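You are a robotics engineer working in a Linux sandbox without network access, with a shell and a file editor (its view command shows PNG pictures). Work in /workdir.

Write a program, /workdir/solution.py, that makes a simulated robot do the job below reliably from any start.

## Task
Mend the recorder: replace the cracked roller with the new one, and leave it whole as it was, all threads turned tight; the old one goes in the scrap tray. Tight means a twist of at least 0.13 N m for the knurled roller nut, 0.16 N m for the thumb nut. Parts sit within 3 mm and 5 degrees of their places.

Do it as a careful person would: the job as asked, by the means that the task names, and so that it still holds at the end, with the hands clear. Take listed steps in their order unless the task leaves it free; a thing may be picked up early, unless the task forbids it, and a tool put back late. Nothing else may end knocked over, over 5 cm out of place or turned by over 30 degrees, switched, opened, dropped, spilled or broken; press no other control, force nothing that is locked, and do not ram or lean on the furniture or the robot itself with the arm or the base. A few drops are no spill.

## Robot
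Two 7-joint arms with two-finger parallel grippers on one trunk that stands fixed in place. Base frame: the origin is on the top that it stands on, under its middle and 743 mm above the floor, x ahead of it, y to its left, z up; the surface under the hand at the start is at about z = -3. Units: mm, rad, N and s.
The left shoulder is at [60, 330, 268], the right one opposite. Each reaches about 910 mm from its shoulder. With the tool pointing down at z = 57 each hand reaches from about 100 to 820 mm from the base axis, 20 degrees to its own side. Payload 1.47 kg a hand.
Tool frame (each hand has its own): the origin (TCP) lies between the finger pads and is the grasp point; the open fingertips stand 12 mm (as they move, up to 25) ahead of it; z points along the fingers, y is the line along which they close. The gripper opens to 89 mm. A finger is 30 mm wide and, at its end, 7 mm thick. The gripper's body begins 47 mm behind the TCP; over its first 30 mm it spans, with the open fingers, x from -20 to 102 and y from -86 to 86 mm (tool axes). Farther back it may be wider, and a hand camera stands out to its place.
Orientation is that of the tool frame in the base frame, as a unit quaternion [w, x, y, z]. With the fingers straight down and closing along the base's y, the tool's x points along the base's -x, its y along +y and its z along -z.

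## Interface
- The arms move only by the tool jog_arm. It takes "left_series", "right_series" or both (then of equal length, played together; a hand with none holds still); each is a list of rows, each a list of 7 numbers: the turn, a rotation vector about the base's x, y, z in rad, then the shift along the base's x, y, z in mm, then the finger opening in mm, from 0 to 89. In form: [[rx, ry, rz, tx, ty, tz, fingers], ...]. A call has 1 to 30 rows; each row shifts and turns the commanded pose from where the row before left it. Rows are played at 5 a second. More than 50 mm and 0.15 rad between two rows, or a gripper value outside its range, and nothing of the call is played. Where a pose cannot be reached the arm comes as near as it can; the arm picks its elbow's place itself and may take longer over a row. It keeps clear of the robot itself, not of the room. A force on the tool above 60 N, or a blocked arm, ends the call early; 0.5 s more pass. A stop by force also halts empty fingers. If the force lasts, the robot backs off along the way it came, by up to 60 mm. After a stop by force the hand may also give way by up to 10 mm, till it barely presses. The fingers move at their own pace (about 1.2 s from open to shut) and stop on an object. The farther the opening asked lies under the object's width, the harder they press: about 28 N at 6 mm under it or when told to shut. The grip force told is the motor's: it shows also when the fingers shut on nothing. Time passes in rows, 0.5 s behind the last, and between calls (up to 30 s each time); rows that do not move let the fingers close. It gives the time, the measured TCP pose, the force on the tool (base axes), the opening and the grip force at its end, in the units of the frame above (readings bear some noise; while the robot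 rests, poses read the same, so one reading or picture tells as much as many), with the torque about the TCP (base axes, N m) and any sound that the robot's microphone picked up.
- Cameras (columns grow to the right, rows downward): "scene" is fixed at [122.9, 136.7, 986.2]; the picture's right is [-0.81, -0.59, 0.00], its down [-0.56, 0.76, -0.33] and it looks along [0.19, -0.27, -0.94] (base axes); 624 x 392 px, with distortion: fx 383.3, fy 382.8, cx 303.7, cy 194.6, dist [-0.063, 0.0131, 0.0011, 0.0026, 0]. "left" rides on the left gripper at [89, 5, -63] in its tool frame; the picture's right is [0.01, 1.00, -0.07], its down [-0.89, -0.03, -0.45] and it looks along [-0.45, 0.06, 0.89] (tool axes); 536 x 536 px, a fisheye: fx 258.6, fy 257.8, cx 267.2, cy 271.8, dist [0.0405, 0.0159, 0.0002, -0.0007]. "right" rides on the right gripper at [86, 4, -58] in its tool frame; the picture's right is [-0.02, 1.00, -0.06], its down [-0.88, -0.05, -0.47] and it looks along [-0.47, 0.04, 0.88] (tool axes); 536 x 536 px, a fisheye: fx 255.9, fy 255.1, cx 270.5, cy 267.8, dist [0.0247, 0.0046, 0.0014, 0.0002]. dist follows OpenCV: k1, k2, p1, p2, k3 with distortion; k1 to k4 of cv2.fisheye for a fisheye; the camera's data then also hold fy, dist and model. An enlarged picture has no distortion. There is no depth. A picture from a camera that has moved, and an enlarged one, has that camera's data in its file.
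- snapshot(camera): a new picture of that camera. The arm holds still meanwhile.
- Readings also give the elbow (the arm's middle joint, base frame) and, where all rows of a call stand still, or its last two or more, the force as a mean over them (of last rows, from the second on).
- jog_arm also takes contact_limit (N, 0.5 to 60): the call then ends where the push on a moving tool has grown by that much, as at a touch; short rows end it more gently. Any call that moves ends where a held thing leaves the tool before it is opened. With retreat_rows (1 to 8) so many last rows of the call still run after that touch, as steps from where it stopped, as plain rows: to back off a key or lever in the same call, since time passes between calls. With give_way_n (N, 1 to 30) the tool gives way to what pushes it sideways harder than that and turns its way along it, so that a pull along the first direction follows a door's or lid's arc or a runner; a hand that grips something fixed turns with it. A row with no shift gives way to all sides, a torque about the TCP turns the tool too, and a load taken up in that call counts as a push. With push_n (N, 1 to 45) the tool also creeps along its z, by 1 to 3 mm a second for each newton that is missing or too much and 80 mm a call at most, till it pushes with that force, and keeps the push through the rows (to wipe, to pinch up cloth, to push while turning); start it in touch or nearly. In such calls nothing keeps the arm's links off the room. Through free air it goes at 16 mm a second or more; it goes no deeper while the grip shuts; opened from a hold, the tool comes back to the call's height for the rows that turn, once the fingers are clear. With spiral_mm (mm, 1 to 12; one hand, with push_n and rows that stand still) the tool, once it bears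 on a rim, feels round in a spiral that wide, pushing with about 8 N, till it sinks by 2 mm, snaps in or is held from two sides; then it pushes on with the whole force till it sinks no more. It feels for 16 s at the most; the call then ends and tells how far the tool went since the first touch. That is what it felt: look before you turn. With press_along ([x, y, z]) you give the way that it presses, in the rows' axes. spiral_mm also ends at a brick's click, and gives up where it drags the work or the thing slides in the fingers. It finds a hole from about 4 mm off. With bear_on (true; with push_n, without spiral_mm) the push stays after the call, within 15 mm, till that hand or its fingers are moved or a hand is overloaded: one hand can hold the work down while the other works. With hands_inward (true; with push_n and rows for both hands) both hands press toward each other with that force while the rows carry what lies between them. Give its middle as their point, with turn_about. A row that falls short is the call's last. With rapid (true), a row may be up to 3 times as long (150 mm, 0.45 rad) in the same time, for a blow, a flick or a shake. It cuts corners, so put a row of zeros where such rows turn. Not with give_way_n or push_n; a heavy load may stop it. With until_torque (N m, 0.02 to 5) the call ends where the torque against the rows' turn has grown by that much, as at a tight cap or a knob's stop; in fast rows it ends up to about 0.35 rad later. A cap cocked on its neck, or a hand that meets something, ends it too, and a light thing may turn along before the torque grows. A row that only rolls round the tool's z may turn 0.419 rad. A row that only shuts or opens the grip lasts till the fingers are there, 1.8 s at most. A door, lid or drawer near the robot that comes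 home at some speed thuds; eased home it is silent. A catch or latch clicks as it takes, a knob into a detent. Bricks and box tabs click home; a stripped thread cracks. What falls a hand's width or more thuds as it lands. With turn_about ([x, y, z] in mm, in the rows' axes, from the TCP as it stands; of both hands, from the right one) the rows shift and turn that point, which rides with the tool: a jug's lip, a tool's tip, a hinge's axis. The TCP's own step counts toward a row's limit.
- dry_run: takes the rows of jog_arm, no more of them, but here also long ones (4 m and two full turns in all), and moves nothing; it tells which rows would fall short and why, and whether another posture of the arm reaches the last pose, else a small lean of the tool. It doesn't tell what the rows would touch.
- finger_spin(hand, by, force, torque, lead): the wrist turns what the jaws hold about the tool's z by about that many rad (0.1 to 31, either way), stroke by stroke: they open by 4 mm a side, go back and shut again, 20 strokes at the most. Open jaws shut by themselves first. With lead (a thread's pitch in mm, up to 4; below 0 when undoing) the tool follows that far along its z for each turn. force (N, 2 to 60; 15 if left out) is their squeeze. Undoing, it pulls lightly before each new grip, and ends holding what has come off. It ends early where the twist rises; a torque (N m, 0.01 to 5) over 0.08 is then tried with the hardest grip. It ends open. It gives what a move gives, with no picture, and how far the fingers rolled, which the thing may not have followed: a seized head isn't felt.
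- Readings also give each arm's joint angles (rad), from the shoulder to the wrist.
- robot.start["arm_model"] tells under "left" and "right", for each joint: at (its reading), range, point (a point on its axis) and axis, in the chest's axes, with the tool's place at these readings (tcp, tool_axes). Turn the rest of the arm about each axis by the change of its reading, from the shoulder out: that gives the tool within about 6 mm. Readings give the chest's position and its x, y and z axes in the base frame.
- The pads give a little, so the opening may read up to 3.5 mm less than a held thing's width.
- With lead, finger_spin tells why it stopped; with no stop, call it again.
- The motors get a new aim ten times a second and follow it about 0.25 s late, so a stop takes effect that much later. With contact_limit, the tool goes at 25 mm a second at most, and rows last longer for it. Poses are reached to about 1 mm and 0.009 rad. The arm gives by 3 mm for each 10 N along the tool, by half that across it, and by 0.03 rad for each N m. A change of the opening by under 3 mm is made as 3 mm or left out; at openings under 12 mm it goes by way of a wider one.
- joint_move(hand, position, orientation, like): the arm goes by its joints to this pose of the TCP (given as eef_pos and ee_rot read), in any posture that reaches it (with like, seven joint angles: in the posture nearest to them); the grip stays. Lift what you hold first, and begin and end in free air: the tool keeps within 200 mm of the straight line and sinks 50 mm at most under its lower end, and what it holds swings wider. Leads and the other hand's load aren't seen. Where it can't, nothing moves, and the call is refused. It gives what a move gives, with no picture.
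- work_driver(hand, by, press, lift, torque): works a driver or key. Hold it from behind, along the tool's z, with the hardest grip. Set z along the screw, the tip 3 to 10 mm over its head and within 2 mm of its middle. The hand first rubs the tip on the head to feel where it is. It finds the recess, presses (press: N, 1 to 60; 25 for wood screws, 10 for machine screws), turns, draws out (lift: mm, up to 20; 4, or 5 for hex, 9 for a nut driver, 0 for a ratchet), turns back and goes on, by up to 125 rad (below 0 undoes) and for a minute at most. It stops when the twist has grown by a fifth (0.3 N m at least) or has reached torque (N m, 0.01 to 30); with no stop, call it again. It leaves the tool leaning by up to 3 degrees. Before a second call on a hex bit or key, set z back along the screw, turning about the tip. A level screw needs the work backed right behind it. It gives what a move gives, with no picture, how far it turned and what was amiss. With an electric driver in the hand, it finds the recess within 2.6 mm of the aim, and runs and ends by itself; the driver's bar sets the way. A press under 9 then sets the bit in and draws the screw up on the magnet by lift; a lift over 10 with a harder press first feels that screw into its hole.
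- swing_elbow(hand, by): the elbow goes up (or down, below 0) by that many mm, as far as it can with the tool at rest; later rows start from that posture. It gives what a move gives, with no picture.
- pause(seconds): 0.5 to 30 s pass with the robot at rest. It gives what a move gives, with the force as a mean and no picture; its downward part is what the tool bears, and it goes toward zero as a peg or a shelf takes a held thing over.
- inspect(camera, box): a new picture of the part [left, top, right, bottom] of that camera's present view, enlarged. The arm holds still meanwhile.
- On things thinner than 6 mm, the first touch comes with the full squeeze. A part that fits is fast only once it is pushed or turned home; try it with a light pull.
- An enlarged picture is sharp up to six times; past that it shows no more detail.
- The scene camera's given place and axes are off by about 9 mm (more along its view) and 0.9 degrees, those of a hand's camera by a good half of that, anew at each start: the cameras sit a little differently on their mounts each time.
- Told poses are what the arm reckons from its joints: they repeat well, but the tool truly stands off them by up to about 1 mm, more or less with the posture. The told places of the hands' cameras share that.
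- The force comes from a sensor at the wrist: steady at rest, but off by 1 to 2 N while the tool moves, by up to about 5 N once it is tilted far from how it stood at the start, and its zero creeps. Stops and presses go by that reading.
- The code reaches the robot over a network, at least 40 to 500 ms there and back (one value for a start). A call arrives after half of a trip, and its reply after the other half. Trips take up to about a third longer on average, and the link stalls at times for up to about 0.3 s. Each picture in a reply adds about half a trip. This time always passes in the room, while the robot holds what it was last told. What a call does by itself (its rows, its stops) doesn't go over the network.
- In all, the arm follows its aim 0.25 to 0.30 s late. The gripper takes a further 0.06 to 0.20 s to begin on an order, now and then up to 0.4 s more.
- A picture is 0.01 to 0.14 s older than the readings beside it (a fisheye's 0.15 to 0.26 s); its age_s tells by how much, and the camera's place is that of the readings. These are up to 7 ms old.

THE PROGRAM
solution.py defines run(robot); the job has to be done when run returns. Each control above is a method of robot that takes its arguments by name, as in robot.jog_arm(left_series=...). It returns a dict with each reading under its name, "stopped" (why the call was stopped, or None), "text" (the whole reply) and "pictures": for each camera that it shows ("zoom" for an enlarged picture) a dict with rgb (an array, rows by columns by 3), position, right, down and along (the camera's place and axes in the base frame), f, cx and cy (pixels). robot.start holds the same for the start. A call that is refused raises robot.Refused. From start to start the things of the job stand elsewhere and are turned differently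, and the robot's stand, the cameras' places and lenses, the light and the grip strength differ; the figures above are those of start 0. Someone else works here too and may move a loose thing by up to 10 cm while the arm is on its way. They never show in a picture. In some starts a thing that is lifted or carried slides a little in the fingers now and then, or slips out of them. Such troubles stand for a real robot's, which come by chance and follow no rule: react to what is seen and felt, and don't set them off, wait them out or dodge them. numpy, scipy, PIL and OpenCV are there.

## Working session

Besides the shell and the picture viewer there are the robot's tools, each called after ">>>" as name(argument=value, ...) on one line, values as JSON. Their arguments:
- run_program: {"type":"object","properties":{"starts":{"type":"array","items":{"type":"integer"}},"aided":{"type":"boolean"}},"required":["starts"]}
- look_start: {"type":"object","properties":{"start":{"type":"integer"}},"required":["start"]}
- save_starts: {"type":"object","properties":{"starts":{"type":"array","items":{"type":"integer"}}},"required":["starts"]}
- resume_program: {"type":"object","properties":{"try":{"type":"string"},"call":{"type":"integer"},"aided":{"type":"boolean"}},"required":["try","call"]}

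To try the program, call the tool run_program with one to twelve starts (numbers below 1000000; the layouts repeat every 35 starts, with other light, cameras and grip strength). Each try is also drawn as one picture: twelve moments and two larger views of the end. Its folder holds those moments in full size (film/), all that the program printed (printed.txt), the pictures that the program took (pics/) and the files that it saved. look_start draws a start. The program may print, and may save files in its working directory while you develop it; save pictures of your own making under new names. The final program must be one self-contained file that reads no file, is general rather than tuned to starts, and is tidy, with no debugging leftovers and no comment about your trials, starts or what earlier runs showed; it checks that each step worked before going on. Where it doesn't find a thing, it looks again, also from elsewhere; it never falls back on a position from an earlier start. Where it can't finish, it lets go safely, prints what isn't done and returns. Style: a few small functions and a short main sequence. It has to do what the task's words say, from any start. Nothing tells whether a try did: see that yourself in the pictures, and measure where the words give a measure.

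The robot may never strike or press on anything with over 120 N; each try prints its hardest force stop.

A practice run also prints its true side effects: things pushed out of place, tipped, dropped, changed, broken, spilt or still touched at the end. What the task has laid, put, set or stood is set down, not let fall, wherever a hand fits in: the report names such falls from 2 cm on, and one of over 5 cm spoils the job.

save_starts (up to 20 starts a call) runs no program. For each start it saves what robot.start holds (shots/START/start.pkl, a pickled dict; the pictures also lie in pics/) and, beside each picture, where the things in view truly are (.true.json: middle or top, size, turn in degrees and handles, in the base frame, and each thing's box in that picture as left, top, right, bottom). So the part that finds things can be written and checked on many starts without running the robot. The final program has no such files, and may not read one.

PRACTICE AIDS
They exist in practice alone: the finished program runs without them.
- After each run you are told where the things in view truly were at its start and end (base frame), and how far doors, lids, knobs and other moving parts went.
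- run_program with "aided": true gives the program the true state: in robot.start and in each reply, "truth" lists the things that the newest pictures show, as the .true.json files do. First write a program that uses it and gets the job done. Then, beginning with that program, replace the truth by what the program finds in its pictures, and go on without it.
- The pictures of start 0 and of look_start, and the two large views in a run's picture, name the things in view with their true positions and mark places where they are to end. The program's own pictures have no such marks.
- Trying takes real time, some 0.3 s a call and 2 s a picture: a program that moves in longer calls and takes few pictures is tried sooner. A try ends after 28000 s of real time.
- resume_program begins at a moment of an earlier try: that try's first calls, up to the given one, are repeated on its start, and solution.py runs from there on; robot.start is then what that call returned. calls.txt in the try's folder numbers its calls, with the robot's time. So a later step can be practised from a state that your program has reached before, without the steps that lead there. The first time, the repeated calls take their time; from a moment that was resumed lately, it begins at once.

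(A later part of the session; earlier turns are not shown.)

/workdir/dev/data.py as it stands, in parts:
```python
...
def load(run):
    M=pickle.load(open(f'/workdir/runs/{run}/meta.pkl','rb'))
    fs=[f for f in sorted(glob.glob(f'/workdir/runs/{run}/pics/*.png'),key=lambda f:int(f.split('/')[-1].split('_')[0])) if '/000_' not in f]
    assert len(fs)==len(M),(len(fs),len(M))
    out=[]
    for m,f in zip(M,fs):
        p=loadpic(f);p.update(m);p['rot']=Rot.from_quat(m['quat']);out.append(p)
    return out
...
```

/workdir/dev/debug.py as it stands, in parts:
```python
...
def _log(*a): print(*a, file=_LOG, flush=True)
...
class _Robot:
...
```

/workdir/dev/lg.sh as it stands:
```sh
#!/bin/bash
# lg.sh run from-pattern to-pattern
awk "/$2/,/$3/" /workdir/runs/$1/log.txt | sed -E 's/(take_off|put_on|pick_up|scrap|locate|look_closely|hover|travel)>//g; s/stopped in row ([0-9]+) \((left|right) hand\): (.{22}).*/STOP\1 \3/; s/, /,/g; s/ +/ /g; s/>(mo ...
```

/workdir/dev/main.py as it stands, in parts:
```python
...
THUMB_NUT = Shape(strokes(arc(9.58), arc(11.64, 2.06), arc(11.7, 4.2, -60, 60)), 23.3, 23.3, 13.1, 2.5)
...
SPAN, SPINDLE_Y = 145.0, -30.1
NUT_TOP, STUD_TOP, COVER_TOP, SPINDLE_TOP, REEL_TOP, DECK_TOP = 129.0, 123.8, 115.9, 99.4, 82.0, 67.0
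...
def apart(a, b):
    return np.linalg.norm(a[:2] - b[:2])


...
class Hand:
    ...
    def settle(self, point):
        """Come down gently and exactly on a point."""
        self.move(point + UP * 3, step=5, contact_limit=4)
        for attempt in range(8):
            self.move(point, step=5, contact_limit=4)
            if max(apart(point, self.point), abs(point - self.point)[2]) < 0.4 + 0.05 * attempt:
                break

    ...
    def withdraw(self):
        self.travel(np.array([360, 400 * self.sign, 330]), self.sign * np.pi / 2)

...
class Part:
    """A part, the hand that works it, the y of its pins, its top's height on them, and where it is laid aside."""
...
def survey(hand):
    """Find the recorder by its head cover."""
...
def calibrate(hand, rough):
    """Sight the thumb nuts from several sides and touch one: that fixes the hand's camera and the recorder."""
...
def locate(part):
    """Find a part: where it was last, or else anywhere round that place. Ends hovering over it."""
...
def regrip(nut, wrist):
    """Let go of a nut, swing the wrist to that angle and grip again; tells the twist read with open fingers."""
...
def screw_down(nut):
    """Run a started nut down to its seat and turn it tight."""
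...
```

```bash
cd /workdir/dev && python3 drops.py 020 | cut -c1-200
```

```text
18 LOOSEN roller nut 0.19 [0.11, 0.1, 0.12, 0.1, 0.1, 0.08, 0.09, 0.07, 0.06, 0.05, 0.05, 0.04, 0.03, 0.02, 0.01, 0.02, 0.01, 0.02, 0.02, 0.02]
18 LOOSEN left thumb nut 0.31 [0.28, 0.15, 0.18, 0.13, 0.1, 0.07, 0.05, 0.03, 0.01, 0.03, 0.02, 0.02, 0.02, 0.01, 0.01, 0.02, 0.02, 0.01, 0.01, 0.02]
18 LOOSEN right thumb nut 0.24000000000000002 [0.24, 0.22, 0.12, 0.2, 0.16, 0.13, 0.07, 0.05, 0.12, 0.13, 0.2, 0.2, 0.1, 0.1, 0.07, 0.05, 0.03, 0.01, 0.01, 0.01]
19 LOOSEN roller nut 0.2 [0.09, 0.11, 0.13, 0.12, 0.12, 0.11, 0.14, 0.08, 0.09, 0.09, 0.06, 0.05, 0.05, 0.04, 0.02, 0.01, 0.0, 0.02, 0.01, 0.01]
19 LOOSEN left thumb nut 0.26 [0.2, 0.18, 0.12, 0.14, 0.13, 0.11, 0.05, 0.08, 0.21, 0.23, 0.06, 0.07, 0.04, 0.01, -0.04, 0.02, 0.03, 0.0, 0.02, 0.01]
19 LOOSEN right thumb nut 0.24000000000000002 [0.09, 0.06, 0.11, 0.19, 0.09, 0.04, 0.08, 0.06, 0.04, 0.0, 0.03, 0.01, 0.01, 0.01, 0.01, 0.03, 0.02, 0.0, 0.01, 0.01]
20 LOOSEN roller nut 0.02 [0.01, 0.02, 0.01, 0.01, 0.01, 0.02, 0.02, 0.02, 0.01, 0.01, 0.01, 0.01, 0.02, 0.02, 0.01, 0.01, 0.01, 0.01, 0.01, 0.01]
20 LOOSEN left thumb nut 0.02 [0.0, 0.0, 0.0, 0.0, -0.01, 0.0, 0.0, 0.0, 0.01, 0.01, -0.01, 0.0, 0.0, 0.02, 0.0, 0.01, 0.01, 0.01, 0.0, 0.0]
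20 LOOSEN right thumb nut 0.02 [0.02, 0.03, 0.03, 0.01, 0.03, 0.02, 0.02, 0.02, 0.03, 0.02, 0.02, 0.02, 0.02, 0.01, 0.02, 0.02, 0.02, 0.02, 0.01, 0.02]
21 LOOSEN roller nut 0.28 [0.15, 0.15, 0.14, 0.13, 0.13, 0.11, 0.09, 0.08, 0.07, 0.06, 0.05, 0.03, 0.02, 0.01, 0.02, 0.02, 0.02, 0.02, 0.02, 0.02]
21 head cover NAT put_on>travel>move>steer 443 [ 86 275 169] -> [100 281  14] tilt 0  0 OK
21 LOOSEN left thumb nut 0.27 [0.18, 0.01, 0.08, 0.05, 0.03, -0.02, 0.01, 0.01, 0.01, 0.01, 0.01, 0.01, 0.01, 0.0, 0.01, 0.01, 0.02, 0.01, 0.01, 0.02]
21 LOOSEN right thumb nut 0.25 [0.22, 0.03, 0.06, 0.05, 0.05, 0.05, 0.03, -0.01, 0.01, 0.02, 0.03, 0.01, 0.01, 0.02, 0.03, 0.02, 0.01, 0.03, 0.03, 0.02]
23 right thumb nut NAT ake_off>set_down>hover>travel>move>steer 88 [ 81  71 169] -> [  0  72 122] tilt 0  7 x
24 LOOSEN roller nut 0.21000000000000002 [0.17, 0.11, 0.15, 0.15, 0.18, 0.16, 0.12, 0.09, 0.08, 0.1, 0.06, 0.06, 0.04, 0.02, 0.0, 0.01, 0.01, 0.0, 0.02, 0.01]
24 LOOSEN left thumb nut 0.27999999999999997 [0.2, 0.18, 0.21, 0.2, 0.16, 0.19, 0.24, 0.27, 0.3, 0.17, 0.16, 0.08, 0.07, 0.0, 0.06, 0.05, 0.0, -0.01, -0.01, 0.02]
24 LOOSEN right thumb nut 0.27999999999999997 [0.19, 0.15, 0.01, 0.0, 0.03, 0.03, 0.03, 0.01, -0.03, -0.01, 0.0, -0.01, 0.0, 0.0, 0.0, -0.01, -0.02, -0.01, -0.02, 0.01]
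25 LOOSEN roller nut 0.019999999999999997 [0.0, 0.02, 0.02, 0.02, 0.02, 0.03, 0.02, 0.03, 0.02, 0.01, 0.01, 0.01, 0.03, 0.02, 0.02, 0.01, 0.02, 0.02, 0.02, 0.02]
25 LOOSEN left thumb nut 0.03 [0.01, 0.01, 0.01, 0.02, 0.02, 0.0, 0.02, 0.02, 0.01, 0.02, 0.01, 0.01, 0.02, 0.01, 0.0, 0.02, 0.02, 0.01, 0.02, 0.03]
25 LOOSEN right thumb nut 0.01 [0.02, 0.0, 0.0, 0.0, 0.0, 0.0, 0.0, 0.0, 0.0, -0.01, 0.0, 0.01, 0.01, 0.01, 0.01, 0.01, 0.01, 0.02, 0.01, 0.01]
27 head cover NAT take_off>set_down>touch>feel 151 [ 87 276  54] -> [ 85 276  14] tilt 0  0 OK
27 LOOSEN roller nut 0.19 [0.14, 0.15, 0.15, 0.11, 0.12, 0.11, 0.1, 0.07, 0.07, 0.05, 0.03, 0.02, 0.01, 0.01, 0.01, 0.01, 0.0, 0.01, 0.01, 0.0]
27 LOOSEN left thumb nut 0.26 [0.12, 0.14, 0.11, 0.06, -0.01, -0.01, 0.03, 0.02, -0.02, 0.02, 0.0, -0.02, 0.01, 0.01, 0.01, 0.01, -0.01, -0.02, -0.01, 0.0]
27 LOOSEN right thumb nut 0.25 [0.02, 0.14, 0.09, 0.07, 0.05, -0.03, 0.0, 0.02, 0.02, 0.02, 0.0, 0.02, 0.02, 0.01, 0.01, 0.01, 0.01, 0.03, 0.03, 0.01]
28 LOOSEN roller nut 0.2 [0.14, 0.14, 0.13, 0.12, 0.11, 0.1, 0.08, 0.07, 0.06, 0.04, 0.03, 0.03, 0.01, 0.0, 0.02, 0.02, 0.03, 0.01, 0.02, 0.02]
28 LOOSEN left thumb nut 0.24 [0.22, 0.12, 0.15, 0.13, 0.18, 0.1, 0.12, 0.17, 0.18, 0.06, 0.12, 0.09, 0.02, 0.05, -0.02, 0.01, -0.02, 0.01, 0.02, 0.02]
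28 LOOSEN right thumb nut 0.25 [0.21, 0.13, 0.15, 0.09, 0.08, 0.04, -0.01, 0.03, 0.03, 0.02, 0.02, 0.02, 0.03, 0.02, 0.01, 0.02, 0.01, 0.02, 0.01, 0.02]
29 LOOSEN roller nut 0.19 [0.14, 0.15, 0.15, 0.09, 0.11, 0.1, 0.08, 0.06, 0.07, 0.05, 0.05, 0.03, 0.02, 0.02, 0.01, 0.0, 0.02, 0.02, 0.02, 0.02]
29 LOOSEN left thumb nut 0.28 [0.1, 0.0, -0.03, 0.14, 0.19, 0.22, 0.09, 0.15, 0.1, 0.07, -0.06, 0.02, 0.02, -0.02, 0.15, 0.13, 0.12, 0.08, 0.13, 0.18]
29 LOOSEN right thumb nut 0.27 [0.16, 0.18, 0.22, 0.18, 0.12, 0.1, 0.06, -0.01, 0.04, 0.01, 0.03, 0.03, 0.02, 0.02, 0.02, 0.02, 0.0, 0.03, 0.0, 0.03]
30 LOOSEN roller nut 0.21 [0.1, 0.09, 0.11, 0.11, 0.1, 0.07, 0.06, 0.07, 0.06, 0.05, 0.05, 0.02, 0.03, 0.02, 0.02, 0.02, 0.01, 0.03, 0.02, 0.02]
30 LOOSEN left thumb nut 0.26 [0.21, 0.14, 0.12, -0.01, -0.06, 0.02, 0.02, -0.03, 0.01, 0.01, 0.0, 0.0, -0.02, -0.01, -0.02, 0.01, 0.01, 0.01, -0.01, 0.02]
30 LOOSEN right thumb nut 0.25 [0.04, 0.12, 0.08, 0.03, 0.04, -0.04, 0.01, 0.02, 0.01, -0.01, 0.01, -0.02, -0.02, -0.01, -0.01, 0.01, 0.02, 0.01, -0.01, -0.02]
31 cracked roller NAT scrap>set_down>hover>travel>move>steer 267 [  40 -100  174] -> [ 15 -52  78] tilt 10  1 OK
31 LOOSEN roller nut 0.18 [0.14, 0.14, 0.14, 0.12, 0.12, 0.11, 0.09, 0.07, 0.05, 0.05, 0.04, 0.02, 0.02, 0.03, 0.02, 0.01, 0.02, 0.03, 0.02, 0.03]
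31 LOOSEN left thumb nut 0.24 [0.09, 0.1, 0.11, -0.01, 0.07, 0.05, 0.05, 0.03, -0.02, 0.0, 0.01, 0.01, 0.02, 0.02, 0.02, 0.03, 0.02, 0.02, 0.02, 0.02]
31 right thumb nut NAT put_on>travel>move>steer 733 [160 215 173] -> [159 221   8] tilt 0  0 x
31 LOOSEN right thumb nut 0.25 [0.13, 0.08, 0.12, 0.03, -0.01, 0.05, 0.04, 0.03, -0.01, 0.02, 0.01, 0.01, 0.0, 0.01, 0.02, 0.02, 0.01, 0.02, 0.02, 0.01]
```

```bash
cd /workdir/dev && ./lg.sh 020_start19 '===== put_on new' 'check_hold' | head -60; echo; ./lg.sh 020_start31 '===== put_on washer' 'check_hold' | head -50
```

```text
===== put_on new roller call 266 t 548.0 seat [303.79 -13.22 100.76 -0.2 0. 0. ]
267 551.3 r find_seat>move>steer [303.7,-12.8,184.1] tl [3 3] j7 -0.429 op 42.8 F [-0.8,0.2,-0.1] Mz 0.0
268 552.8 r find_seat>move>steer [303.9,-13.3,167.3] tl [3 3] j7 -0.435 op 42.8 F [-0.6,-0.2,0.1] Mz 0.0
269 find_seat>spot>scout>look [255,255,317,306] (536,536)
 fit 38 [303.51 -13.69 112.03] d [-0.28 -0.47 0.23] ang [76. 0. 0.] score 0.78
270 555.0 r search>overlook>move>steer [304.2,-13.4,260.9] tl [2 1] j7 -0.415 op 42.8 F [-1.1,-0.2,-0.1] Mz 0.0
271 557.4 r search>overlook>move>steer [342.8,-305.9,260.5] tl [-4 1] j7 -1.077 op 42.8 F [-0.6,0.3,-0.3] Mz -0.01
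272 search>scout>look [139,0,443,266] (536,536)
273 search>spot>scout>look [269,88,329,146] (536,536)
 fit 39 [ 350.61 -228.05 23.5 ] d [-0.19 0.78 -1.83] ang [102.5 0. 0. ] score 0.64
274 search>spot>scout>look [326,181,381,236] (536,536)
 fit 40 [ 419.33 -339.86 23.22] d [-2.8 4.31 8.41] ang [119.8 0. 0. ] score 0.27
275 search>spot>scout>look [149,30,208,86] (536,536)
 fit 41 [ 215.53 -146.9 22.41] d [ 2.2 -2.55 7.6 ] ang [-27.3 0. 0. ] score 0.19
276 search>spot>scout>look [317,159,373,215] (536,536)
 fit 42 [ 411.25 -316.74 6.72] d [ 2.95 -1.61 -8.08] ang [120.9 0. 0. ] score 0.23
277 565.5 r move>steer [352.1,-227.9,184.9] tl [-2 1] j7 1.653 op 42.8 F [-0.9,-0.1,0.0] Mz -0.01
278 571.0 r move>steer [350.9,-228.1,70.0] tl [-2 1] j7 1.655 op 42.8 F [-0.7,0.0,-0.1] Mz 0.0
279 spot>scout>look [222,211,355,339] (536,536)
 fit 43 [ 350.74 -228.64 25.42] d [ 0.13 -0.59 1.92] ang [-80. 0. 0.] score 0.83
280 572.7 r straddle>move>steer [350.6,-226.9,70.0] tl [-2 1] j7 1.658 op 42.8 F [-0.9,0.0,0.0] Mz 0.0
281 574.9 r straddle>touch>feel [350.3,-227.0,52.4] tl [0 0] j7 1.663 op 42.8 F [-0.9,0.0,0.9] Mz 0.0 STOP7 the force on the tool 
TROUBLE the fingers cannot get down beside the new roller
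282 576.4 r find_seat>move>steer [350.3,-226.3,185.5] tl [3 3] j7 1.642 op 42.8 F [-0.8,-0.1,0.3] Mz -0.02
283 581.3 r find_seat>move>steer [304.4,-14.7,184.9] tl [ 3 -3] j7 -0.469 op 42.8 F [-0.9,-0.1,0.2] Mz -0.01
284 582.9 r find_seat>move>steer [304.0,-14.5,167.1] tl [ 4 -2] j7 -0.464 op 42.8 F [-1.0,0.1,-0.2] Mz 0.0
285 find_seat>spot>scout>look [254,254,316,305] (536,536)
 fit 44 [303.55 -13.5 112.5 ] d [0.09 0.37 0.7 ] ang [75.8 0. 0. ] score 0.78
286 584.6 r move>steer [304.1,-15.3,185.3] tl [-4 5] j7 -0.478 op 42.8 F [-0.8,0.0,0.0] Mz -0.01
287 590.5 r move>steer [351.3,-227.6,185.2] tl [-2 3] j7 2.349 op 42.8 F [-0.9,0.0,-0.3] Mz 0.0
288 596.0 r move>steer [351.0,-227.0,69.7] tl [4 0] j7 2.374 op 42.8 F [-0.7,0.0,0.2] Mz 0.0
289 spot>scout>look [216,206,357,341] (536,536)
 fit 45 [ 351.09 -228.62 25.39] d [ 0.64 -1.66 1.89] ang [-123.7 0. 0. ] score 0.85
290 597.6 r straddle>move>steer [352.1,-227.2,69.9] tl [4 0] j7 2.374 op 42.8 F [-0.9,0.1,-0.3] Mz -0.01
291 599.9 r straddle>touch>feel [352.5,-227.6,52.0] tl [ 5 -2] j7 2.388 op 42.8 F [-0.8,-0.1,0.2] Mz 0.0 STOP7 the force on the tool 
TROUBLE the fingers cannot get down beside the new roller
292 601.3 r find_seat>move>steer [353.0,-227.7,185.7] tl [ 3 -1] j7 2.337 op 42.8 F [-0.9,0.1,0.0] Mz -0.01
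293 607.2 r find_seat>move>steer [303.4,-15.0,184.5] tl [0 3] j7 -0.48 op 42.8 F [-1.0,-0.2,-0.2] Mz -0.01
294 608.8 r find_seat>move>steer [303.2,-14.9,166.9] tl [0 3] j7 -0.475 op 42.8 F [-0.9,-0.1,-0.3] Mz 0.0
295 find_seat>spot>scout>look [255,254,317,305] (536,536)
 TRUE scrap tray [406.0,-296.0,18.0] yaw 76.0 tilt 0 [8.0,29.0]
 fit 46 [303.6 -13.26 112.63] d [0.18 0.79 0.83] ang [76. 0. 0.] score 0.77
296 610.5 r move>steer [302.9,-15.1,185.1] tl [0 3] j7 -0.478 op 42.8 F [-0.7,0.1,-0.1] Mz -0.01
297 615.2 r move>steer [352.5,-227.8,185.1] tl [-2 4] j7 1.534 op 42.8 F [-0.5,0.2,-0.2] Mz -0.01
298 620.9 r move>steer [352.4,-227.4,69.9] tl [-2 1] j7 1.539 op 42.8 F [-0.8,-0.2,-0.3] Mz 0.0
299 spot>scout>look [221,209,356,340] (536,536)
 fit 47 [ 350.5 -228.36 25.32] d [-1.54 -1.12 1.82] ang [-73.6 0. 0. ] score 0.84
300 622.5 r straddle>move>steer [350.4,-226.8,70.2] tl [-2 1] j7 1.541 op 42.8 F [-0.8,0.1,-0.1] Mz 0.0
301 625.4 r straddle>touch>feel [349.9,-226.8,32.8] tl [-2 1] j7 1.557 op 42.8 F [-0.8,0.3,-0.1] Mz 0.0
302 627.0 r straddle>touch>feel [350.0,-226.9,31.2] tl [-2 1] j7 1.559 op 42.8 F [-0.7,0.0,0.0] Mz 0.0 STOP4 the force on the tool 
303 628.1 r straddle>move>steer [349.6,-226.8,36.6] tl [-2 1] j7 1.555 op 42.8 F [-0.8,0.2,-0.4] Mz 0.0
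304 629.7 r grasp [349.9,-226.8,36.6] tl [-2 1] j7 1.555 op 34.0 F [-0.5,0.3,-0.2] Mz 0.0
305 631.0 r feel [349.3,-226.9,40.6] tl [-2 1] j7 1.552 op 34.0 F [-1.2,-0.1,-0.5] Mz -0.01
306 632.6 r move>steer [349.1,-227.4,184.9] tl [-2 1] j7 1.524 op 34.0 F [-0.6,0.2,0.0] Mz -0.01
307 637.3 r move>steer [303.6,-13.8,184.9] tl [2 1] j7 -0.476 op 34.0 F [-1.1,0.1,-0.1] Mz 0.0
308 639.3 r move>steer [303.9,-14.5,155.3] tl [2 1] j7 -0.471 op 34.0 F [-1.0,0.2,-0.7] Mz 0.0
309 check_hold>spot>scout>look [187,230,372,394] (536,536)

===== put_on washer call 341 t 629.7 seat [270.91 73.27 89.44 -0.08 0. 0. ]
342 634.9 l find_seat>move>steer [271.5,73.6,163.8] tl [-6 3] j7 1.515 op 33.9 F [-0.1,0.1,0.3] Mz 0.01
343 636.3 l find_seat>move>steer [270.3,73.2,147.8] tl [-6 3] j7 1.52 op 33.9 F [-0.1,0.1,0.4] Mz 0.0
344 find_seat>spot>scout>look [235,295,291,342] (536,536)
 fit 52 [271.67 73.13 96.44] d [ 0.76 -0.14 1.67] ang [87.7 0. 0. ] score 0.82
345 637.8 l move>steer [271.2,73.6,164.8] tl [-3 0] j7 1.527 op 33.9 F [-0.1,0.2,0.1] Mz 0.0
346 640.5 l move>steer [446.8,400.9,164.6] tl [-3 -3] j7 0.785 op 33.9 F [0.1,0.2,-0.1] Mz 0.01
347 645.4 l move>steer [446.8,399.8,59.4] tl [-1 -1] j7 0.731 op 33.9 F [0.0,0.2,0.1] Mz 0.02
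348 spot>scout>look [208,268,315,358] (536,536)
 fit 53 [447.15 401.42 7.68] d [0.05 0.87 1.16] ang [87.7 0. 0. ] score 0.85
349 647.0 l straddle>move>steer [446.8,399.9,59.7] tl [-1 -1] j7 0.731 op 33.9 F [-0.1,0.2,0.3] Mz 0.02
350 649.3 l straddle>touch>feel [447.4,399.7,30.4] tl [-1 -1] j7 0.674 op 33.9 F [0.1,0.1,0.2] Mz 0.01
351 650.9 l straddle>touch>feel [447.2,399.8,27.1] tl [0 0] j7 0.667 op 33.9 F [-0.3,-0.2,1.0] Mz 0.0 STOP4 the force on the tool 
352 651.8 l straddle>move>steer [448.3,400.0,28.6] tl [ 0 -3] j7 0.668 op 33.9 F [-0.1,-0.1,0.1] Mz 0.0
353 653.6 l grasp [448.3,400.0,28.5] tl [ 0 -3] j7 0.668 op 0.0 F [-0.3,0.2,0.1] Mz 0.01
354 655.2 l grasp>release [448.3,400.0,28.5] tl [ 0 -3] j7 0.668 op 34.9 F [-0.3,0.1,0.1] Mz 0.01
TROUBLE the fingers missed the washer
355 656.7 l find_seat>move>steer [447.6,399.6,164.8] tl [3 0] j7 0.806 op 34.9 F [-0.3,0.2,0.3] Mz 0.01
356 660.1 l find_seat>move>steer [272.2,73.2,164.4] tl [-1 -1] j7 1.534 op 34.9 F [-0.3,0.1,0.2] Mz 0.0
357 662.3 l find_seat>move>steer [271.2,71.6,147.4] tl [-1 -1] j7 1.534 op 34.9 F [-0.2,0.1,0.2] Mz 0.0
358 find_seat>spot>scout>look [234,295,290,342] (536,536)
 fit 54 [271.49 73.24 96.24] d [-0.14 1.43 1.47] ang [87.8 0. 0. ] score 0.82
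359 663.8 l move>steer [270.9,71.7,165.1] tl [ 0 -3] j7 1.545 op 34.9 F [-0.2,0.1,-0.2] Mz 0.01
360 666.9 l move>steer [447.5,400.5,164.7] tl [-8 -4] j7 2.147 op 34.9 F [-0.2,-0.3,-0.1] Mz 0.0
361 671.9 l move>steer [447.4,400.1,60.0] tl [0 2] j7 2.065 op 34.9 F [-0.1,0.0,0.2] Mz 0.0
362 spot>scout>look [208,268,315,358] (536,536)
363 674.0 l search>overlook>move>steer [446.7,400.9,272.3] tl [2 4] j7 2.201 op 34.9 F [-0.3,-0.1,0.1] Mz 0.01
364 678.2 l search>overlook>move>steer [447.0,431.2,271.3] tl [4 0] j7 0.178 op 34.9 F [-0.2,0.1,-0.1] Mz 0.0
365 682.4 l search>overlook>move>steer [446.8,462.1,271.4] tl [ 0 -3] j7 -2.021 op 34.9 F [0.0,-0.1,0.1] Mz 0.01
366 search>scout>look [144,37,409,290] (536,536)
 TRUE nylon washer [481.0,446.0,5.0] yaw -116.0 tilt 0 [2.0,7.0]
367 search>spot>scout>look [215,174,263,221] (536,536)
 fit 55 [481.54 446.69 0.3 ] d [ 0.67 1.8 -6.22] ang [-111.2 0. 0. ] score 0.73
368 search>spot>scout>look [325,53,374,100] (536,536)
 fit 56 [359.78 277.47 -2.4 ] d [-2.34 -1.8 -8.92] ang [44.4 0. 0. ] score 0.31
369 search>spot>scout>look [303,165,351,213] (536,536)
 fit 57 [381.6 417.49 41.08] d [ 7.61 -6.15 34.56] ang [-37.4 0. 0. ] score 0.36
370 search>spot>scout>look [207,193,253,238] (536,536)
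371 687.3 l move>steer [481.8,446.9,164.1] tl [ 1 -6] j7 -0.67 op 34.9 F [-0.2,-0.3,0.3] Mz 0.01
372 692.5 l move>steer [481.5,446.8,53.8] tl [-2 2] j7 -0.421 op 34.9 F [0.0,0.1,0.1] Mz 0.01
373 spot>scout>look [204,264,317,361] (536,536)
 fit 58 [481.46 444.93 7.7 ] d [-0.07 -1.76 7.4 ] ang [-19.3 0. 0. ] score 0.84
374 693.9 l straddle>move>steer [481.1,445.4,54.1] tl [-2 2] j7 -0.419 op 34.9 F [-0.2,0.2,0.2] Mz 0.0
375 695.8 l straddle>touch>feel [481.4,445.3,30.6] tl [-2 2] j7 -0.36 op 34.9 F [0.2,0.1,0.2] Mz 0.01
376 697.7 l straddle>touch>feel [481.4,445.2,27.0] tl [-2 0] j7 -0.353 op 34.9 F [-0.5,-0.1,0.7] Mz -0.01 STOP6 the force on the tool 
377 698.6 l straddle>move>steer [481.4,445.2,28.1] tl [-2 2] j7 -0.354 op 34.9 F [-0.1,-0.1,0.0] Mz 0.01
378 700.0 l grasp [481.5,445.1,29.3] tl [-2 2] j7 -0.356 op 25.3 F [-0.1,0.2,0.2] Mz 0.01
379 701.2 l feel [481.1,445.0,33.1] tl [-2 2] j7 -0.367 op 25.3 F [-0.1,0.1,0.1] Mz 0.01
380 703.3 l move>steer [481.7,445.9,163.9] tl [-2 2] j7 -0.661 op 25.3 F [0.0,0.1,0.0] Mz 0.01
381 707.8 l move>steer [270.7,72.8,163.6] tl [0 3] j7 1.562 op 25.3 F [-0.2,-0.1,0.0] Mz 0.0
```

```bash
cd /workdir/dev && python3 drops.py 019 | cut -c1-160; ./lg.sh 020_start20 '===== put_on left thumb' '===== put_on right' | grep -E "screw_down>stroke|LOOSEN" | cut -c1-150 | head -14
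```

```text
1 washer inj 234 [ 38  55 169] -> [29 28 69] tilt 0  2 OK
1 cracked roller inj 288 [  69 -198  168] -> [  51 -225    8] tilt 0  0 OK
1 roller nut inj 402 [ -1 -30 169] -> [ 51 -11  71] tilt 180  7 x
10 left thumb nut inj 151 [145 238 170] -> [126 218   6] tilt 0  3 OK
10 cracked roller inj 298 [  86 -170  170] -> [ -34 -188   16] tilt 90  7 x
11 right thumb nut inj 96 [ 58  30 171] -> [  0  73 123] tilt 0  7 x
12 left thumb nut inj 158 [142 236 175] -> [120 208   9] tilt 0  0 OK
12 roller nut inj 248 [ 45  61 174] -> [34 36 74] tilt 0  7 x
13 left thumb nut inj 135 [161 254 171] -> [149 251   7] tilt 0  0 OK
13 new roller inj 300 [  32 -110  171] -> [  37 -119   76] tilt 0  3 OK
13 washer NAT put_on>travel>move>steer 385 [  7 -14 172] -> [29 34 69] tilt 0  7 x
14 right thumb nut inj 91 [ 98 104 171] -> [82 73 86] tilt 0  2 OK
14 left thumb nut inj 175 [ 33 110 172] -> [ 10  85 122] tilt 0  0 x
14 left thumb nut NAT ake_off>set_down>hover>travel>move>steer 192 [ 14  91 171] -> [ 0 97 72] tilt 180  6 x
16 left thumb nut inj 153 [ 28 105 169] -> [17 97 74] tilt 180  7 x
4 left thumb nut inj 134 [159 256 171] -> [144 240   7] tilt 0  0 x
4 left thumb nut NAT ake_off>set_down>hover>travel>move>steer 151 [143 240 172] -> [200 254   7] tilt 180  6 x
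5 right thumb nut inj 97 [ 22 -31 171] -> [  9 -54 123] tilt 0  0 OK
5 left thumb nut inj 167 [113 200 171] -> [100 188   6] tilt 0  0 OK
5 roller nut inj 262 [ 96 164 171] -> [ 80 144  76] tilt 90  8 x
6 right thumb nut inj 102 [ 62  37 174] -> [ -1  72 122] tilt 0  7 x
7 right thumb nut inj 100 [148 195 169] -> [ -91  641 -711] tilt 0  7 x
9 right thumb nut inj 102 [160 215 172] -> [157 182   6] tilt 0  0 OK
9 roller nut inj 261 [ 42  56 171] -> [36 30 72] tilt 0  0 OK
9 cracked roller inj 326 [  50 -242  172] -> [  22 -208   17] tilt 90  7 x
557 968.6 l screw_down>stroke>steer [273.3,202.5,147.7] tl [2 6] j7 -2.175 op 21.7 F [0.0,3.1,4.0] Mz 0.0
561 976.5 l screw_down>stroke>steer [272.4,201.5,146.8] tl [3 3] j7 1.627 op 22.0 F [-0.2,-0.7,0.7] Mz -0.01 STOP3 the torque grew by the
LOOSEN left thumb nut 0.02 [0.0,0.0,0.0,0.0,-0.01,0.0,0.0,0.0,0.01,0.01,-0.01,0.0,0.0,0.02,0.0,0.01,0.01,0.01,0.0,0.0]
615 1044.1 l screw_down>stroke>steer [272.8,202.3,145.8] tl [6 1] j7 -2.091 op 22.0 F [3.6,2.3,0.3] Mz 0.01
619 1060.4 l screw_down>stroke>steer [272.7,202.5,145.5] tl [2 0] j7 -2.168 op 21.7 F [-2.0,1.5,6.4] Mz 0.0
623 1074.4 l screw_down>stroke>steer [272.0,202.4,142.7] tl [ 6 -2] j7 -2.176 op 21.7 F [1.4,-0.5,0.2] Mz 0.01
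627 1089.5 l screw_down>stroke>steer [272.9,202.2,143.2] tl [2 0] j7 -2.178 op 22.0 F [2.3,2.3,0.1] Mz 0.01
631 1101.5 l screw_down>stroke>steer [272.5,202.2,144.3] tl [ 4 -2] j7 -1.274 op 21.7 F [-0.5,0.2,0.2] Mz 0.01 STOP23 the torque grew by the
```

```bash
cd /workdir/dev && cat > t7.py <<'E'
import re,glob,sys
for run in sorted(glob.glob(f'/workdir/runs/{sys.argv[1]}*')):
    seq=[];name=''
    for l in open(run+'/log.txt'):
        if l.startswith('====='): name=' '.join(l.split()[2:4])
        if 'tighten>stroke' in l and 'tighten>tighten' in l: seq.append(int(round(100*float(l.split('Mz ')[1].split()[0]))))
        elif seq: print(run.split('start')[1],name[:7],*(seq if max(seq)>6 else ['free']));seq=[]
E
python3 t7.py 020 | head -60
```

```text
18 roller  8 9 10 11 10 9 10 13 18
18 roller  6 10 10 7 18
18 left th 29
18 left th 4 8 19 25
18 right t 18 12 9 5 10 20 23
18 right t 16 20 20 18 14 9 11 18 26
19 roller  10 12 10 14 15 17 15 13 15 14 10 10 3 7 15 20
19 roller  10 11 12 15 14 17 18 15 15 13 11 9 4 9 14 22
19 left th 16 12 9 4 17 23 26
19 left th 22 19 22 18 13 14 9 6 9 18 27
19 right t 13 10 20 23
19 right t 10 17 15 23
20 roller  free
20 roller  free
20 roller  9 10 11 14 16 18
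20 left th free
20 left th 9 12 15 18 24
20 right t free
20 right t 0 0 -1 -1 0 0 0 0 1 0 1 0 0 0 0 0 -1 1 2 -3 21 18 17 15
21 roller  8 9 9 14 13 14 27
21 roller  9 11 14 14 14 31
21 left th 11 26
21 left th 26
21 right t 7 20 24
21 right t 11 23
24 roller  11 16 18 18 19 23
24 roller  14 17 16 20 24
24 left th 30
24 left th 7 11 19 17 16 14 21 27
24 right t 18 16 16 20 19 30
24 right t 28
25 roller  free
25 roller  9 9 9 11 10 17 28
25 left th free
25 left th 14 12 32
25 right t free
25 right t free
25 right t 25
27 roller  9 10 13 13 15 15 18
27 roller  8 11 12 15 14 14 16 15 13 20
27 left th 7 16 26
27 left th 18 18 14 23 26
27 right t 16 19 21 26
27 right t 14 19 19 18 16 16 23 26
28 roller  10 12 12 14 13 13 15 20
28 roller  11 13 13 12 15 11 12 14 19
28 left th 6 11 16 11 11 18 22 25
28 left th 29
28 right t 3 15 19 21 26
28 right t 8 15 16 20 23 29
29 roller  14 13 12 10 4 12 14 20
29 roller  3 9 10 11 14 13 13 12 20
29 left th 11 6 16 21 26
29 left th 9 19 23
29 right t 2 7 9 17 18 20 18 15 15 11 13 7 13 17 23 27
29 right t 12 10 12 18 21 20 25
30 roller  10 9 8 11 9 11 17 19 22
30 roller  7 7 10 7 10 19
30 left th 16 13 12 12 14 19 26
30 left th 19 14 13 9 13 20 26
```

```bash
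cd /workdir/dev && cat > x1.py <<'E'

_get = _Robot.__getattr__
def _g(s, name):
    c = _get(s, name)
    def _c(**k):
        self = sys._getframe(1).f_locals.get('self')
        r = c(**k); _S['last'] = r.get('truth'); return r
    return _c
_Robot.__getattr__ = _g
def _yaw(nut):
    T = [t for t in _S['last'] or [] if 'nut' in t['name'] and 'centre' in t and apart(np.array(t['centre']), nut.seat) < 9]
    return int(T[0]['yaw']) if T else None
_stroke, _grasp, _release = stroke, grasp, release
def stroke(nut, turn, **o):
    r = _stroke(nut, turn, **o); _S['seq'].append(f"{'' if abs(turn) < .1 else 'S'}{_yaw(nut)}:{100 * nut.hand.twist:.0f}"); return r
def grasp(nut): _grasp(nut); _S['seq'].append(f"G{_yaw(nut)}")
def release(nut): _release(nut); _S['seq'].append(f"R{_yaw(nut)}")
def _flush(w): _log('EXP', w, *_S['seq']); _S['seq'] = []
def mend(robot, left, right):
    _S['loosen'] = False; _S['seq'] = []
    right.withdraw(); calibrate(left, survey(left))
    for y in (-SPAN / 2, SPAN / 2):
        nut = Part("thumb nut", left, THUMB_NUT, [y], NUT_TOP, (160, 215), twist=0.16)
        for rep in range(2):
            locate(nut); _S['seq'].append(f'L{_yaw(nut)}'); left.settle(nut.pose[:3]); regrip(nut, -1.3 + .13 * rep)
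            for i in range(20): stroke(nut, 0.04)
            stroke(nut, 2.5); _flush('loosen')
            screw_down(nut); release(nut); _flush('tighten')
        locate(nut); _S['seq'].append(f'L{_yaw(nut)}'); _flush('end')
E
cat main.py debug.py x1.py > ../solution.py
```

```text
(no output)
```

>>> run_program(starts=[18,21,24,27], aided=true)

```text
start 18: the program ran to its end; ended at 279 s after 203 calls; force stops 0; side effects: none; picture: runs/021_start18/film.png
truly, at the start (base frame, mm): new roller middle [365.0, -148.0, 20.0], turned 5.0 degrees; head cover middle [297.0, 80.0, 121.0], turned -99.0 degrees; thumb nut middle [310.0, 156.0, 143.0], turned -99.0 degrees; thumb nut middle [285.0, 3.0, 143.0], turned -99.0 degrees; scrap tray top [410.0, -237.0, 15.0], turned 63.0 degrees; recorder middle [353.0, 70.0, 78.0], turned -99.0 degrees; leaflet middle [579.0, -220.0, 132.0], turned -99.0 degrees; scrap tray middle [410.0, -237.0, 22.0], turned 63.0 degrees; recorder work board middle [358.0, 70.0, 5.0], turned -99.0 degrees
truly, at the end (base frame, mm): new roller middle [365.0, -148.0, 20.0], turned 5.0 degrees; head cover middle [297.0, 80.0, 121.0], turned -99.0 degrees; thumb nut middle [310.0, 156.0, 143.0], turned -104.0 degrees; thumb nut middle [285.0, 3.0, 143.0], turned -102.0 degrees; scrap tray top [410.0, -237.0, 15.0], turned 63.0 degrees; scrap tray middle [410.0, -237.0, 22.0], turned 63.0 degrees; leaflet middle [579.0, -220.0, 132.0], turned -99.0 degrees; music stand desk middle [695.0, -623.0, 261.0], turned to 0.0 degrees (shut 0.0, open 55.0); recorder middle [353.0, 70.0, 78.0], turned -99.0 degrees; snare drum second tension screw middle [419.0, 630.0, -37.0], turned to -0.0 degrees (shut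 0.0, open 360.0)
truly, parts that move: music stand desk turns from 0 (shut) to 55 (open) degrees: 0 at the start, 0 to 0 on the way, 0 at the end; snare drum second tension screw turns from 0 (shut) to 360 (open) degrees: -0 at the start, -0 to -0 on the way, -0 at the end
The thumb nut is tight at 0.32 N m.
The thumb nut is tight at 0.25 N m.
The thumb nut is tight at 0.24 N m.
The thumb nut is tight at 0.31 N m.
The recorder is mended.
calls 203 t 278.7 real 810

start 21: the program ran to its end; ended at 239 s after 200 calls; force stops 0; side effects: none; picture: runs/021_start21/film.png
truly, at the start (base frame, mm): new roller middle [333.0, -221.0, 19.0], turned 4.0 degrees; head cover middle [251.0, 32.0, 118.0], turned -92.0 degrees; thumb nut middle [254.0, 108.0, 139.0], turned -92.0 degrees; thumb nut middle [249.0, -44.0, 139.0], turned -92.0 degrees; scrap tray top [418.0, -285.0, 14.0], turned 85.0 degrees; recorder middle [306.0, 30.0, 75.0], turned -92.0 degrees; leaflet middle [568.0, -228.0, 132.0], turned -92.0 degrees; recorder work board middle [311.0, 30.0, 5.0], turned -92.0 degrees; scrap tray middle [418.0, -285.0, 21.0], turned 85.0 degrees; microphone stand boom middle [840.0, -140.0, 329.0], turned to -0.0 degrees (shut 0.0, open 50.0)
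truly, at the end (base frame, mm): new roller middle [333.0, -221.0, 19.0], turned 4.0 degrees; head cover middle [252.0, 31.0, 117.0], turned -92.0 degrees; thumb nut middle [254.0, 108.0, 139.0], turned -94.0 degrees; thumb nut middle [249.0, -45.0, 139.0], turned -95.0 degrees; scrap tray top [418.0, -285.0, 14.0], turned 85.0 degrees; scrap tray middle [418.0, -285.0, 21.0], turned 85.0 degrees; leaflet middle [568.0, -228.0, 132.0], turned -92.0 degrees; snare drum second tension screw middle [299.0, 593.0, -37.0], turned to -0.0 degrees (shut 0.0, open 360.0); music stand desk middle [735.0, -614.0, 261.0], turned to 0.0 degrees (shut 0.0, open 55.0); snare drum third tension screw middle [498.0, 587.0, -37.0], turned to -0.0 degrees (shut 0.0, open 360.0)
truly, parts that move: microphone stand boom turns from 0 (shut) to 50 (open) degrees: -0 at the start, -0 to -0 on the way, -0 at the end; music stand desk turns from 0 (shut) to 55 (open) degrees: 0 at the start, 0 to 0 on the way, 0 at the end; snare drum second tension screw turns from 0 (shut) to 360 (open) degrees: -0 at the start, -0 to -0 on the way, -0 at the end; snare drum third tension screw turns from 0 (shut) to 360 (open) degrees: -0 at the start, -0 to -0 on the way, -0 at the end
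The thumb nut is tight at 0.25 N m.
The thumb nut is tight at 0.25 N m.
The thumb nut is tight at 0.29 N m.
The thumb nut is tight at 0.27 N m.
The recorder is mended.
calls 200 t 238.7 real 606

start 24: the program ran to its end; ended at 303 s after 206 calls; force stops 0; side effects: none; picture: runs/021_start24/film.png
truly, at the start (base frame, mm): new roller middle [413.0, -103.0, 13.0], turned 58.0 degrees; head cover middle [288.0, 104.0, 111.0], turned -82.0 degrees; thumb nut middle [277.0, 179.0, 132.0], turned -82.0 degrees; thumb nut middle [299.0, 29.0, 132.0], turned -82.0 degrees; scrap tray top [496.0, -171.0, 8.0], turned 91.0 degrees; recorder middle [342.0, 112.0, 69.0], turned -82.0 degrees; scrap tray middle [496.0, -171.0, 15.0], turned 91.0 degrees; leaflet middle [646.0, -96.0, 125.0], turned -82.0 degrees; recorder work board middle [347.0, 113.0, -1.0], turned -82.0 degrees
truly, at the end (base frame, mm): new roller middle [413.0, -103.0, 13.0], turned 58.0 degrees; head cover middle [288.0, 104.0, 111.0], turned -82.0 degrees; thumb nut middle [277.0, 179.0, 132.0], turned -84.0 degrees; thumb nut middle [299.0, 29.0, 132.0], turned -83.0 degrees; scrap tray top [496.0, -171.0, 8.0], turned 91.0 degrees; scrap tray middle [496.0, -171.0, 15.0], turned 91.0 degrees; recorder middle [342.0, 112.0, 69.0], turned -82.0 degrees; recorder work board middle [347.0, 113.0, -1.0], turned -82.0 degrees
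The thumb nut is tight at 0.25 N m.
The thumb nut is tight at 0.26 N m.
The thumb nut is tight at 0.28 N m.
The thumb nut is tight at 0.25 N m.
The recorder is mended.
calls 206 t 302.8 real 788

start 27: the program ran to its end; ended at 255 s after 207 calls; force stops 0; side effects: none; picture: runs/021_start27/film.png
truly, at the start (base frame, mm): new roller middle [351.0, -147.0, 18.0], turned 180.0 degrees; head cover middle [275.0, 103.0, 108.0], turned -94.0 degrees; thumb nut middle [280.0, 172.0, 127.0], turned -94.0 degrees; thumb nut middle [270.0, 33.0, 127.0], turned -94.0 degrees; scrap tray top [421.0, -206.0, 13.0], turned 86.0 degrees; leaflet middle [577.0, -169.0, 131.0], turned -94.0 degrees; scrap tray middle [421.0, -206.0, 20.0], turned 86.0 degrees; recorder middle [325.0, 99.0, 69.0], turned -94.0 degrees; recorder work board middle [330.0, 99.0, 4.0], turned -94.0 degrees; microphone stand boom middle [852.0, -92.0, 328.0], turned to -0.0 degrees (shut 0.0, open 50.0)
truly, at the end (base frame, mm): new roller middle [351.0, -147.0, 18.0], turned 180.0 degrees; head cover middle [274.0, 102.0, 108.0], turned -94.0 degrees; thumb nut middle [279.0, 171.0, 127.0], turned -97.0 degrees; thumb nut middle [269.0, 33.0, 127.0], turned -95.0 degrees; scrap tray top [421.0, -206.0, 13.0], turned 86.0 degrees; scrap tray middle [421.0, -206.0, 20.0], turned 86.0 degrees; leaflet middle [577.0, -169.0, 131.0], turned -94.0 degrees; music stand desk middle [729.0, -561.0, 260.0], turned to 0.0 degrees (shut 0.0, open 55.0); recorder middle [324.0, 98.0, 69.0], turned -94.0 degrees
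truly, parts that move: microphone stand boom turns from 0 (shut) to 50 (open) degrees: -0 at the start, -0 to -0 on the way, -0 at the end; music stand desk turns from 0 (shut) to 55 (open) degrees: 0 at the start, 0 to 0 on the way, 0 at the end
The thumb nut is tight at 0.28 N m.
The thumb nut is tight at 0.25 N m.
The thumb nut is tight at 0.25 N m.
The thumb nut is tight at 0.29 N m.
The recorder is mended.
calls 207 t 254.5 real 658
```

```bash
cd /workdir && for r in runs/021_*; do echo $r; grep EXP $r/log.txt | cut -c5-260; done
```

```text
runs/021_start18
loosen L-99 R-99 G-99 -99:-13 -99:-11 -98:-11 -95:-8 -93:-1 -91:-2 -89:-3 32:0 34:-2 36:-1 38:-2 41:-2 43:-2 45:-2 47:-2 50:-1 52:-1 54:-2 56:-1 59:-2 S-158:-3
tighten R-158 G-158 S-103:-19 R-103 G-103 -104:31 R-104
loosen L-104 R-104 G-104 -102:-18 -99:-17 -97:-12 -95:-4 -92:-6 -90:-5 -116:-1 -113:-1 -111:-3 -109:-1 -106:-2 -104:-2 -102:-2 -100:-2 -97:-2 -95:-2 -93:-2 -90:-2 -88:-3 -86:-2 S58:-3
tighten R58 G58 S90:-3 R90 G90 S-93:-7 R-92 G-92 -95:6 -97:12 -100:19 -102:25 R-102
end L-102
loosen L-100 R-100 G-100 -98:-10 -96:-10 -93:-7 -91:-5 -88:-4 -86:-2 -84:-2 -82:-1 -79:-1 -77:-1 -75:-2 -72:-2 -70:0 -68:-2 -66:-3 -63:-2 -61:-2 -58:-1 -56:-2 -54:0 S90:0
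tighten R90 G90 S-95:-9 R-94 G-94 -97:10 -100:14 -102:17 -102:20 -102:13 -102:17 -102:15 -102:11 -102:15 -102:23 R-102
loosen L-102 R-102 G-102 -102:-19 -102:-18 -102:-18 -102:-13 -102:-17 -102:-22 -99:-17 -97:-10 -95:-9 -93:-7 -90:-4 -88:-2 -86:-1 -83:-2 -81:-2 -79:-2 -77:-1 -74:-2 -72:-1 -70:-1 S74:1
tighten R73 G73 S-103:-10 R-103 G-103 -104:30 R-104
end L-104
runs/021_start21
loosen L-92 R-92 G-92 -90:-14 -87:-6 -85:-8 -83:3 -80:-5 -78:-3 -76:-3 -74:-2 -71:-1 -69:-2 -67:-1 -65:0 -63:-1 -61:-2 -58:-1 -56:-2 -54:1 -52:-2 -50:-1 -47:-2 S96:1
tighten R96 G96 S-90:-13 R-90 G-90 -92:9 -94:24 R-94
loosen L-94 R-94 G-94 -92:-18 -90:-8 -87:0 -85:3 -83:-3 -81:-4 -78:-3 -76:-2 -74:-1 -72:-3 -69:-2 -67:-1 -65:-3 -62:-3 -60:-2 -58:-1 -56:-2 -53:0 -51:-2 -49:-1 S95:-3
tighten R95 G95 S-85:0 R-85 G-85 -88:-1 -90:5 -93:5 -95:24 R-95
end L-95
loosen L-92 R-92 G-92 -89:-15 -87:-11 -85:-8 -82:-6 -80:-4 -78:2 -75:-3 -73:-1 -71:-3 -69:-2 -67:-1 -64:-2 -62:-2 -60:-4 -57:-3 -55:-3 -53:-3 -50:-3 -48:-3 -46:-3 S98:-2
tighten R98 G98 S-87:-10 R-87 G-87 -89:14 -92:20 -95:28 R-95
loosen L-95 R-95 G-95 -93:-17 -91:-14 -88:-13 -86:-6 -84:-7 -81:-5 -79:-4 -77:-1 -74:-1 -72:-2 -70:-3 -68:-1 -65:-2 -63:-2 -61:-4 -59:-2 -56:-1 -54:-2 -52:-2 -49:-4 S94:-3
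tighten R94 G94 S-86:-10 R-86 G-86 -89:14 -92:19 -94:26 R-94
end L-94
runs/021_start24
loosen L-82 R-82 G-82 -79:-14 -77:-11 -75:-5 -73:-5 -70:-4 -68:-1 -65:-2 -63:-1 -60:-2 -58:-2 -56:0 -53:0 -51:-1 -49:-2 -47:-1 -44:-2 -42:-1 -39:-2 -37:-1 -35:2 S109:-2
tighten R109 G109 S-82:-18 R-82 G-82 -83:27 R-83
loosen L-83 R-83 G-83 -83:-17 -83:-15 -83:-12 -83:-13 -83:-4 -83:-19 -81:-19 -79:-2 -77:-9 -75:-4 -72:3 -70:-3 -68:-3 -66:-3 -63:3 -61:-2 -59:0 -57:0 -54:0 -52:-1 S92:0
tighten R92 G92 S-72:-5 R-72 G-72 -75:4 -77:11 -80:19 -81:16 -81:11 -81:18 -82:23 -83:27 R-83
end L-83
loosen L-82 R-82 G-82 -82:-13 -82:-11 -82:-17 -79:-14 -77:-10 -75:2 -73:7 -70:1 -68:1 -66:4 -64:1 -61:0 -59:2 -57:0 -54:-2 -52:1 -50:2 -48:-2 -45:1 -43:1 S100:3
tighten R100 G100 S-74:-6 R-74 G-74 -77:9 -80:5 -82:20 -84:28 R-84
loosen L-84 R-84 G-84 -83:-19 -81:-17 -78:-12 -76:0 -73:-2 -71:-3 -69:-3 -66:0 -64:-1 -62:-1 -60:0 -57:-2 -55:-1 -53:-1 -51:0 -48:-1 -46:0 -44:3 -41:-2 -39:-1 S105:-2
tighten R105 G105 S-73:-5 R-73 G-73 -76:3 -79:17 -81:11 -84:26 R-84
end L-84
runs/021_start27
loosen L-94 R-94 G-94 -94:-15 -94:-13 -93:-18 -90:-14 -88:-10 -86:-7 -84:-5 -81:-4 -79:-3 -77:-3 -75:1 -72:0 -70:-2 -68:-2 -65:0 -63:-1 -61:-2 -59:-1 -56:-2 -54:-2 S89:0
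tighten R89 G89 S-97:-14 R-97 G-97 -97:17 -97:19 -97:28 R-97
loosen L-97 R-97 G-97 -95:-24 -93:-13 -91:-15 -89:-4 -86:-7 -84:-5 -82:-3 -79:-3 -77:-2 -75:-2 -73:-1 -70:-2 -68:-2 -65:-1 -63:-1 -61:-2 -59:-2 -56:-2 -54:-2 -52:-2 S92:0
tighten R92 G92 S-88:-9 R-87 G-87 -90:3 -93:21 -95:25 R-95
end L-95
loosen L-94 R-94 G-94 -92:-16 -90:-11 -87:-8 -85:-3 -83:5 -80:-3 -78:-1 -76:-1 -73:-1 -71:-1 -68:-1 -66:-1 -64:-1 -61:-1 -59:1 -57:-1 -54:-1 -52:-1 -50:0 -47:-1 S96:2
tighten R97 G97 S-90:-12 R-90 G-90 -92:20 -95:19 -95:25 R-95
loosen L-95 R-95 G-95 -93:-16 -91:-10 -89:-8 -86:1 -84:-5 -82:-3 -79:-2 -77:1 -75:-1 -72:-1 -70:-1 -68:-2 -66:-1 -63:-1 -61:-1 -59:-1 -56:-1 -54:-2 -52:-2 -50:-2 S94:-1
tighten R94 G94 S-91:-13 R-90 G-90 -93:12 -95:18 -95:22 -95:20 -95:16 -95:21 -96:24 -97:30 R-97
end L-97
```

```bash
cd /workdir/dev && ls ../runs/020_start20/film/ && python3 - <<'E'
import cv2,numpy as np,glob,pickle
ims=[cv2.imread(sorted(glob.glob(f'/workdir/shots/{s}/pics/*scene.png'))[0]) for s in (0,19,20,23)]
cv2.imwrite('m.png',np.vstack([np.hstack(ims[:2]),np.hstack(ims[2:])]))
s=pickle.load(open('/workdir/shots/0/start.pkl','rb'))
for d in ('left','right'): print(np.round(s['arm_model'][d]['range'],2).tolist(), np.round(s['arm_model'][d]['point']).tolist(), s['arm_model'][d]['tcp'])
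E
```

```text
00_0s.png
01_40s.png
02_88s.png
03_135s.png
04_199s.png
05_314s.png
06_439s.png
07_677s.png
08_795s.png
09_936s.png
10_1163s.png
11_1333s.png
[[-3.05, 3.05], [-2.02, 2.06], [-3.05, 3.05], [-0.05, 3.16], [-3.05, 3.05], [-1.66, 3.11], [-3.05, 3.05]] [[60.0, 330.0, 0.0], [60.0, 330.0, 0.0], [15.0, 382.0, 285.0], [55.0, 350.0, 297.0], [324.0, 132.0, 357.0], [324.0, 132.0, 357.0], [382.0, 84.0, 260.0]] [382.3, 83.4, 110.6]
[[-3.05, 3.05], [-2.02, 2.06], [-3.05, 3.05], [-0.05, 3.16], [-3.05, 3.05], [-1.66, 3.11], [-3.05, 3.05]] [[60.0, -330.0, 0.0], [60.0, -330.0, 0.0], [-28.0, -497.0, 224.0], [15.0, -482.0, 252.0], [316.0, -310.0, 308.0], [316.0, -310.0, 308.0], [378.0, -267.0, 210.0]] [377.7, -267.9, 60.6]
```

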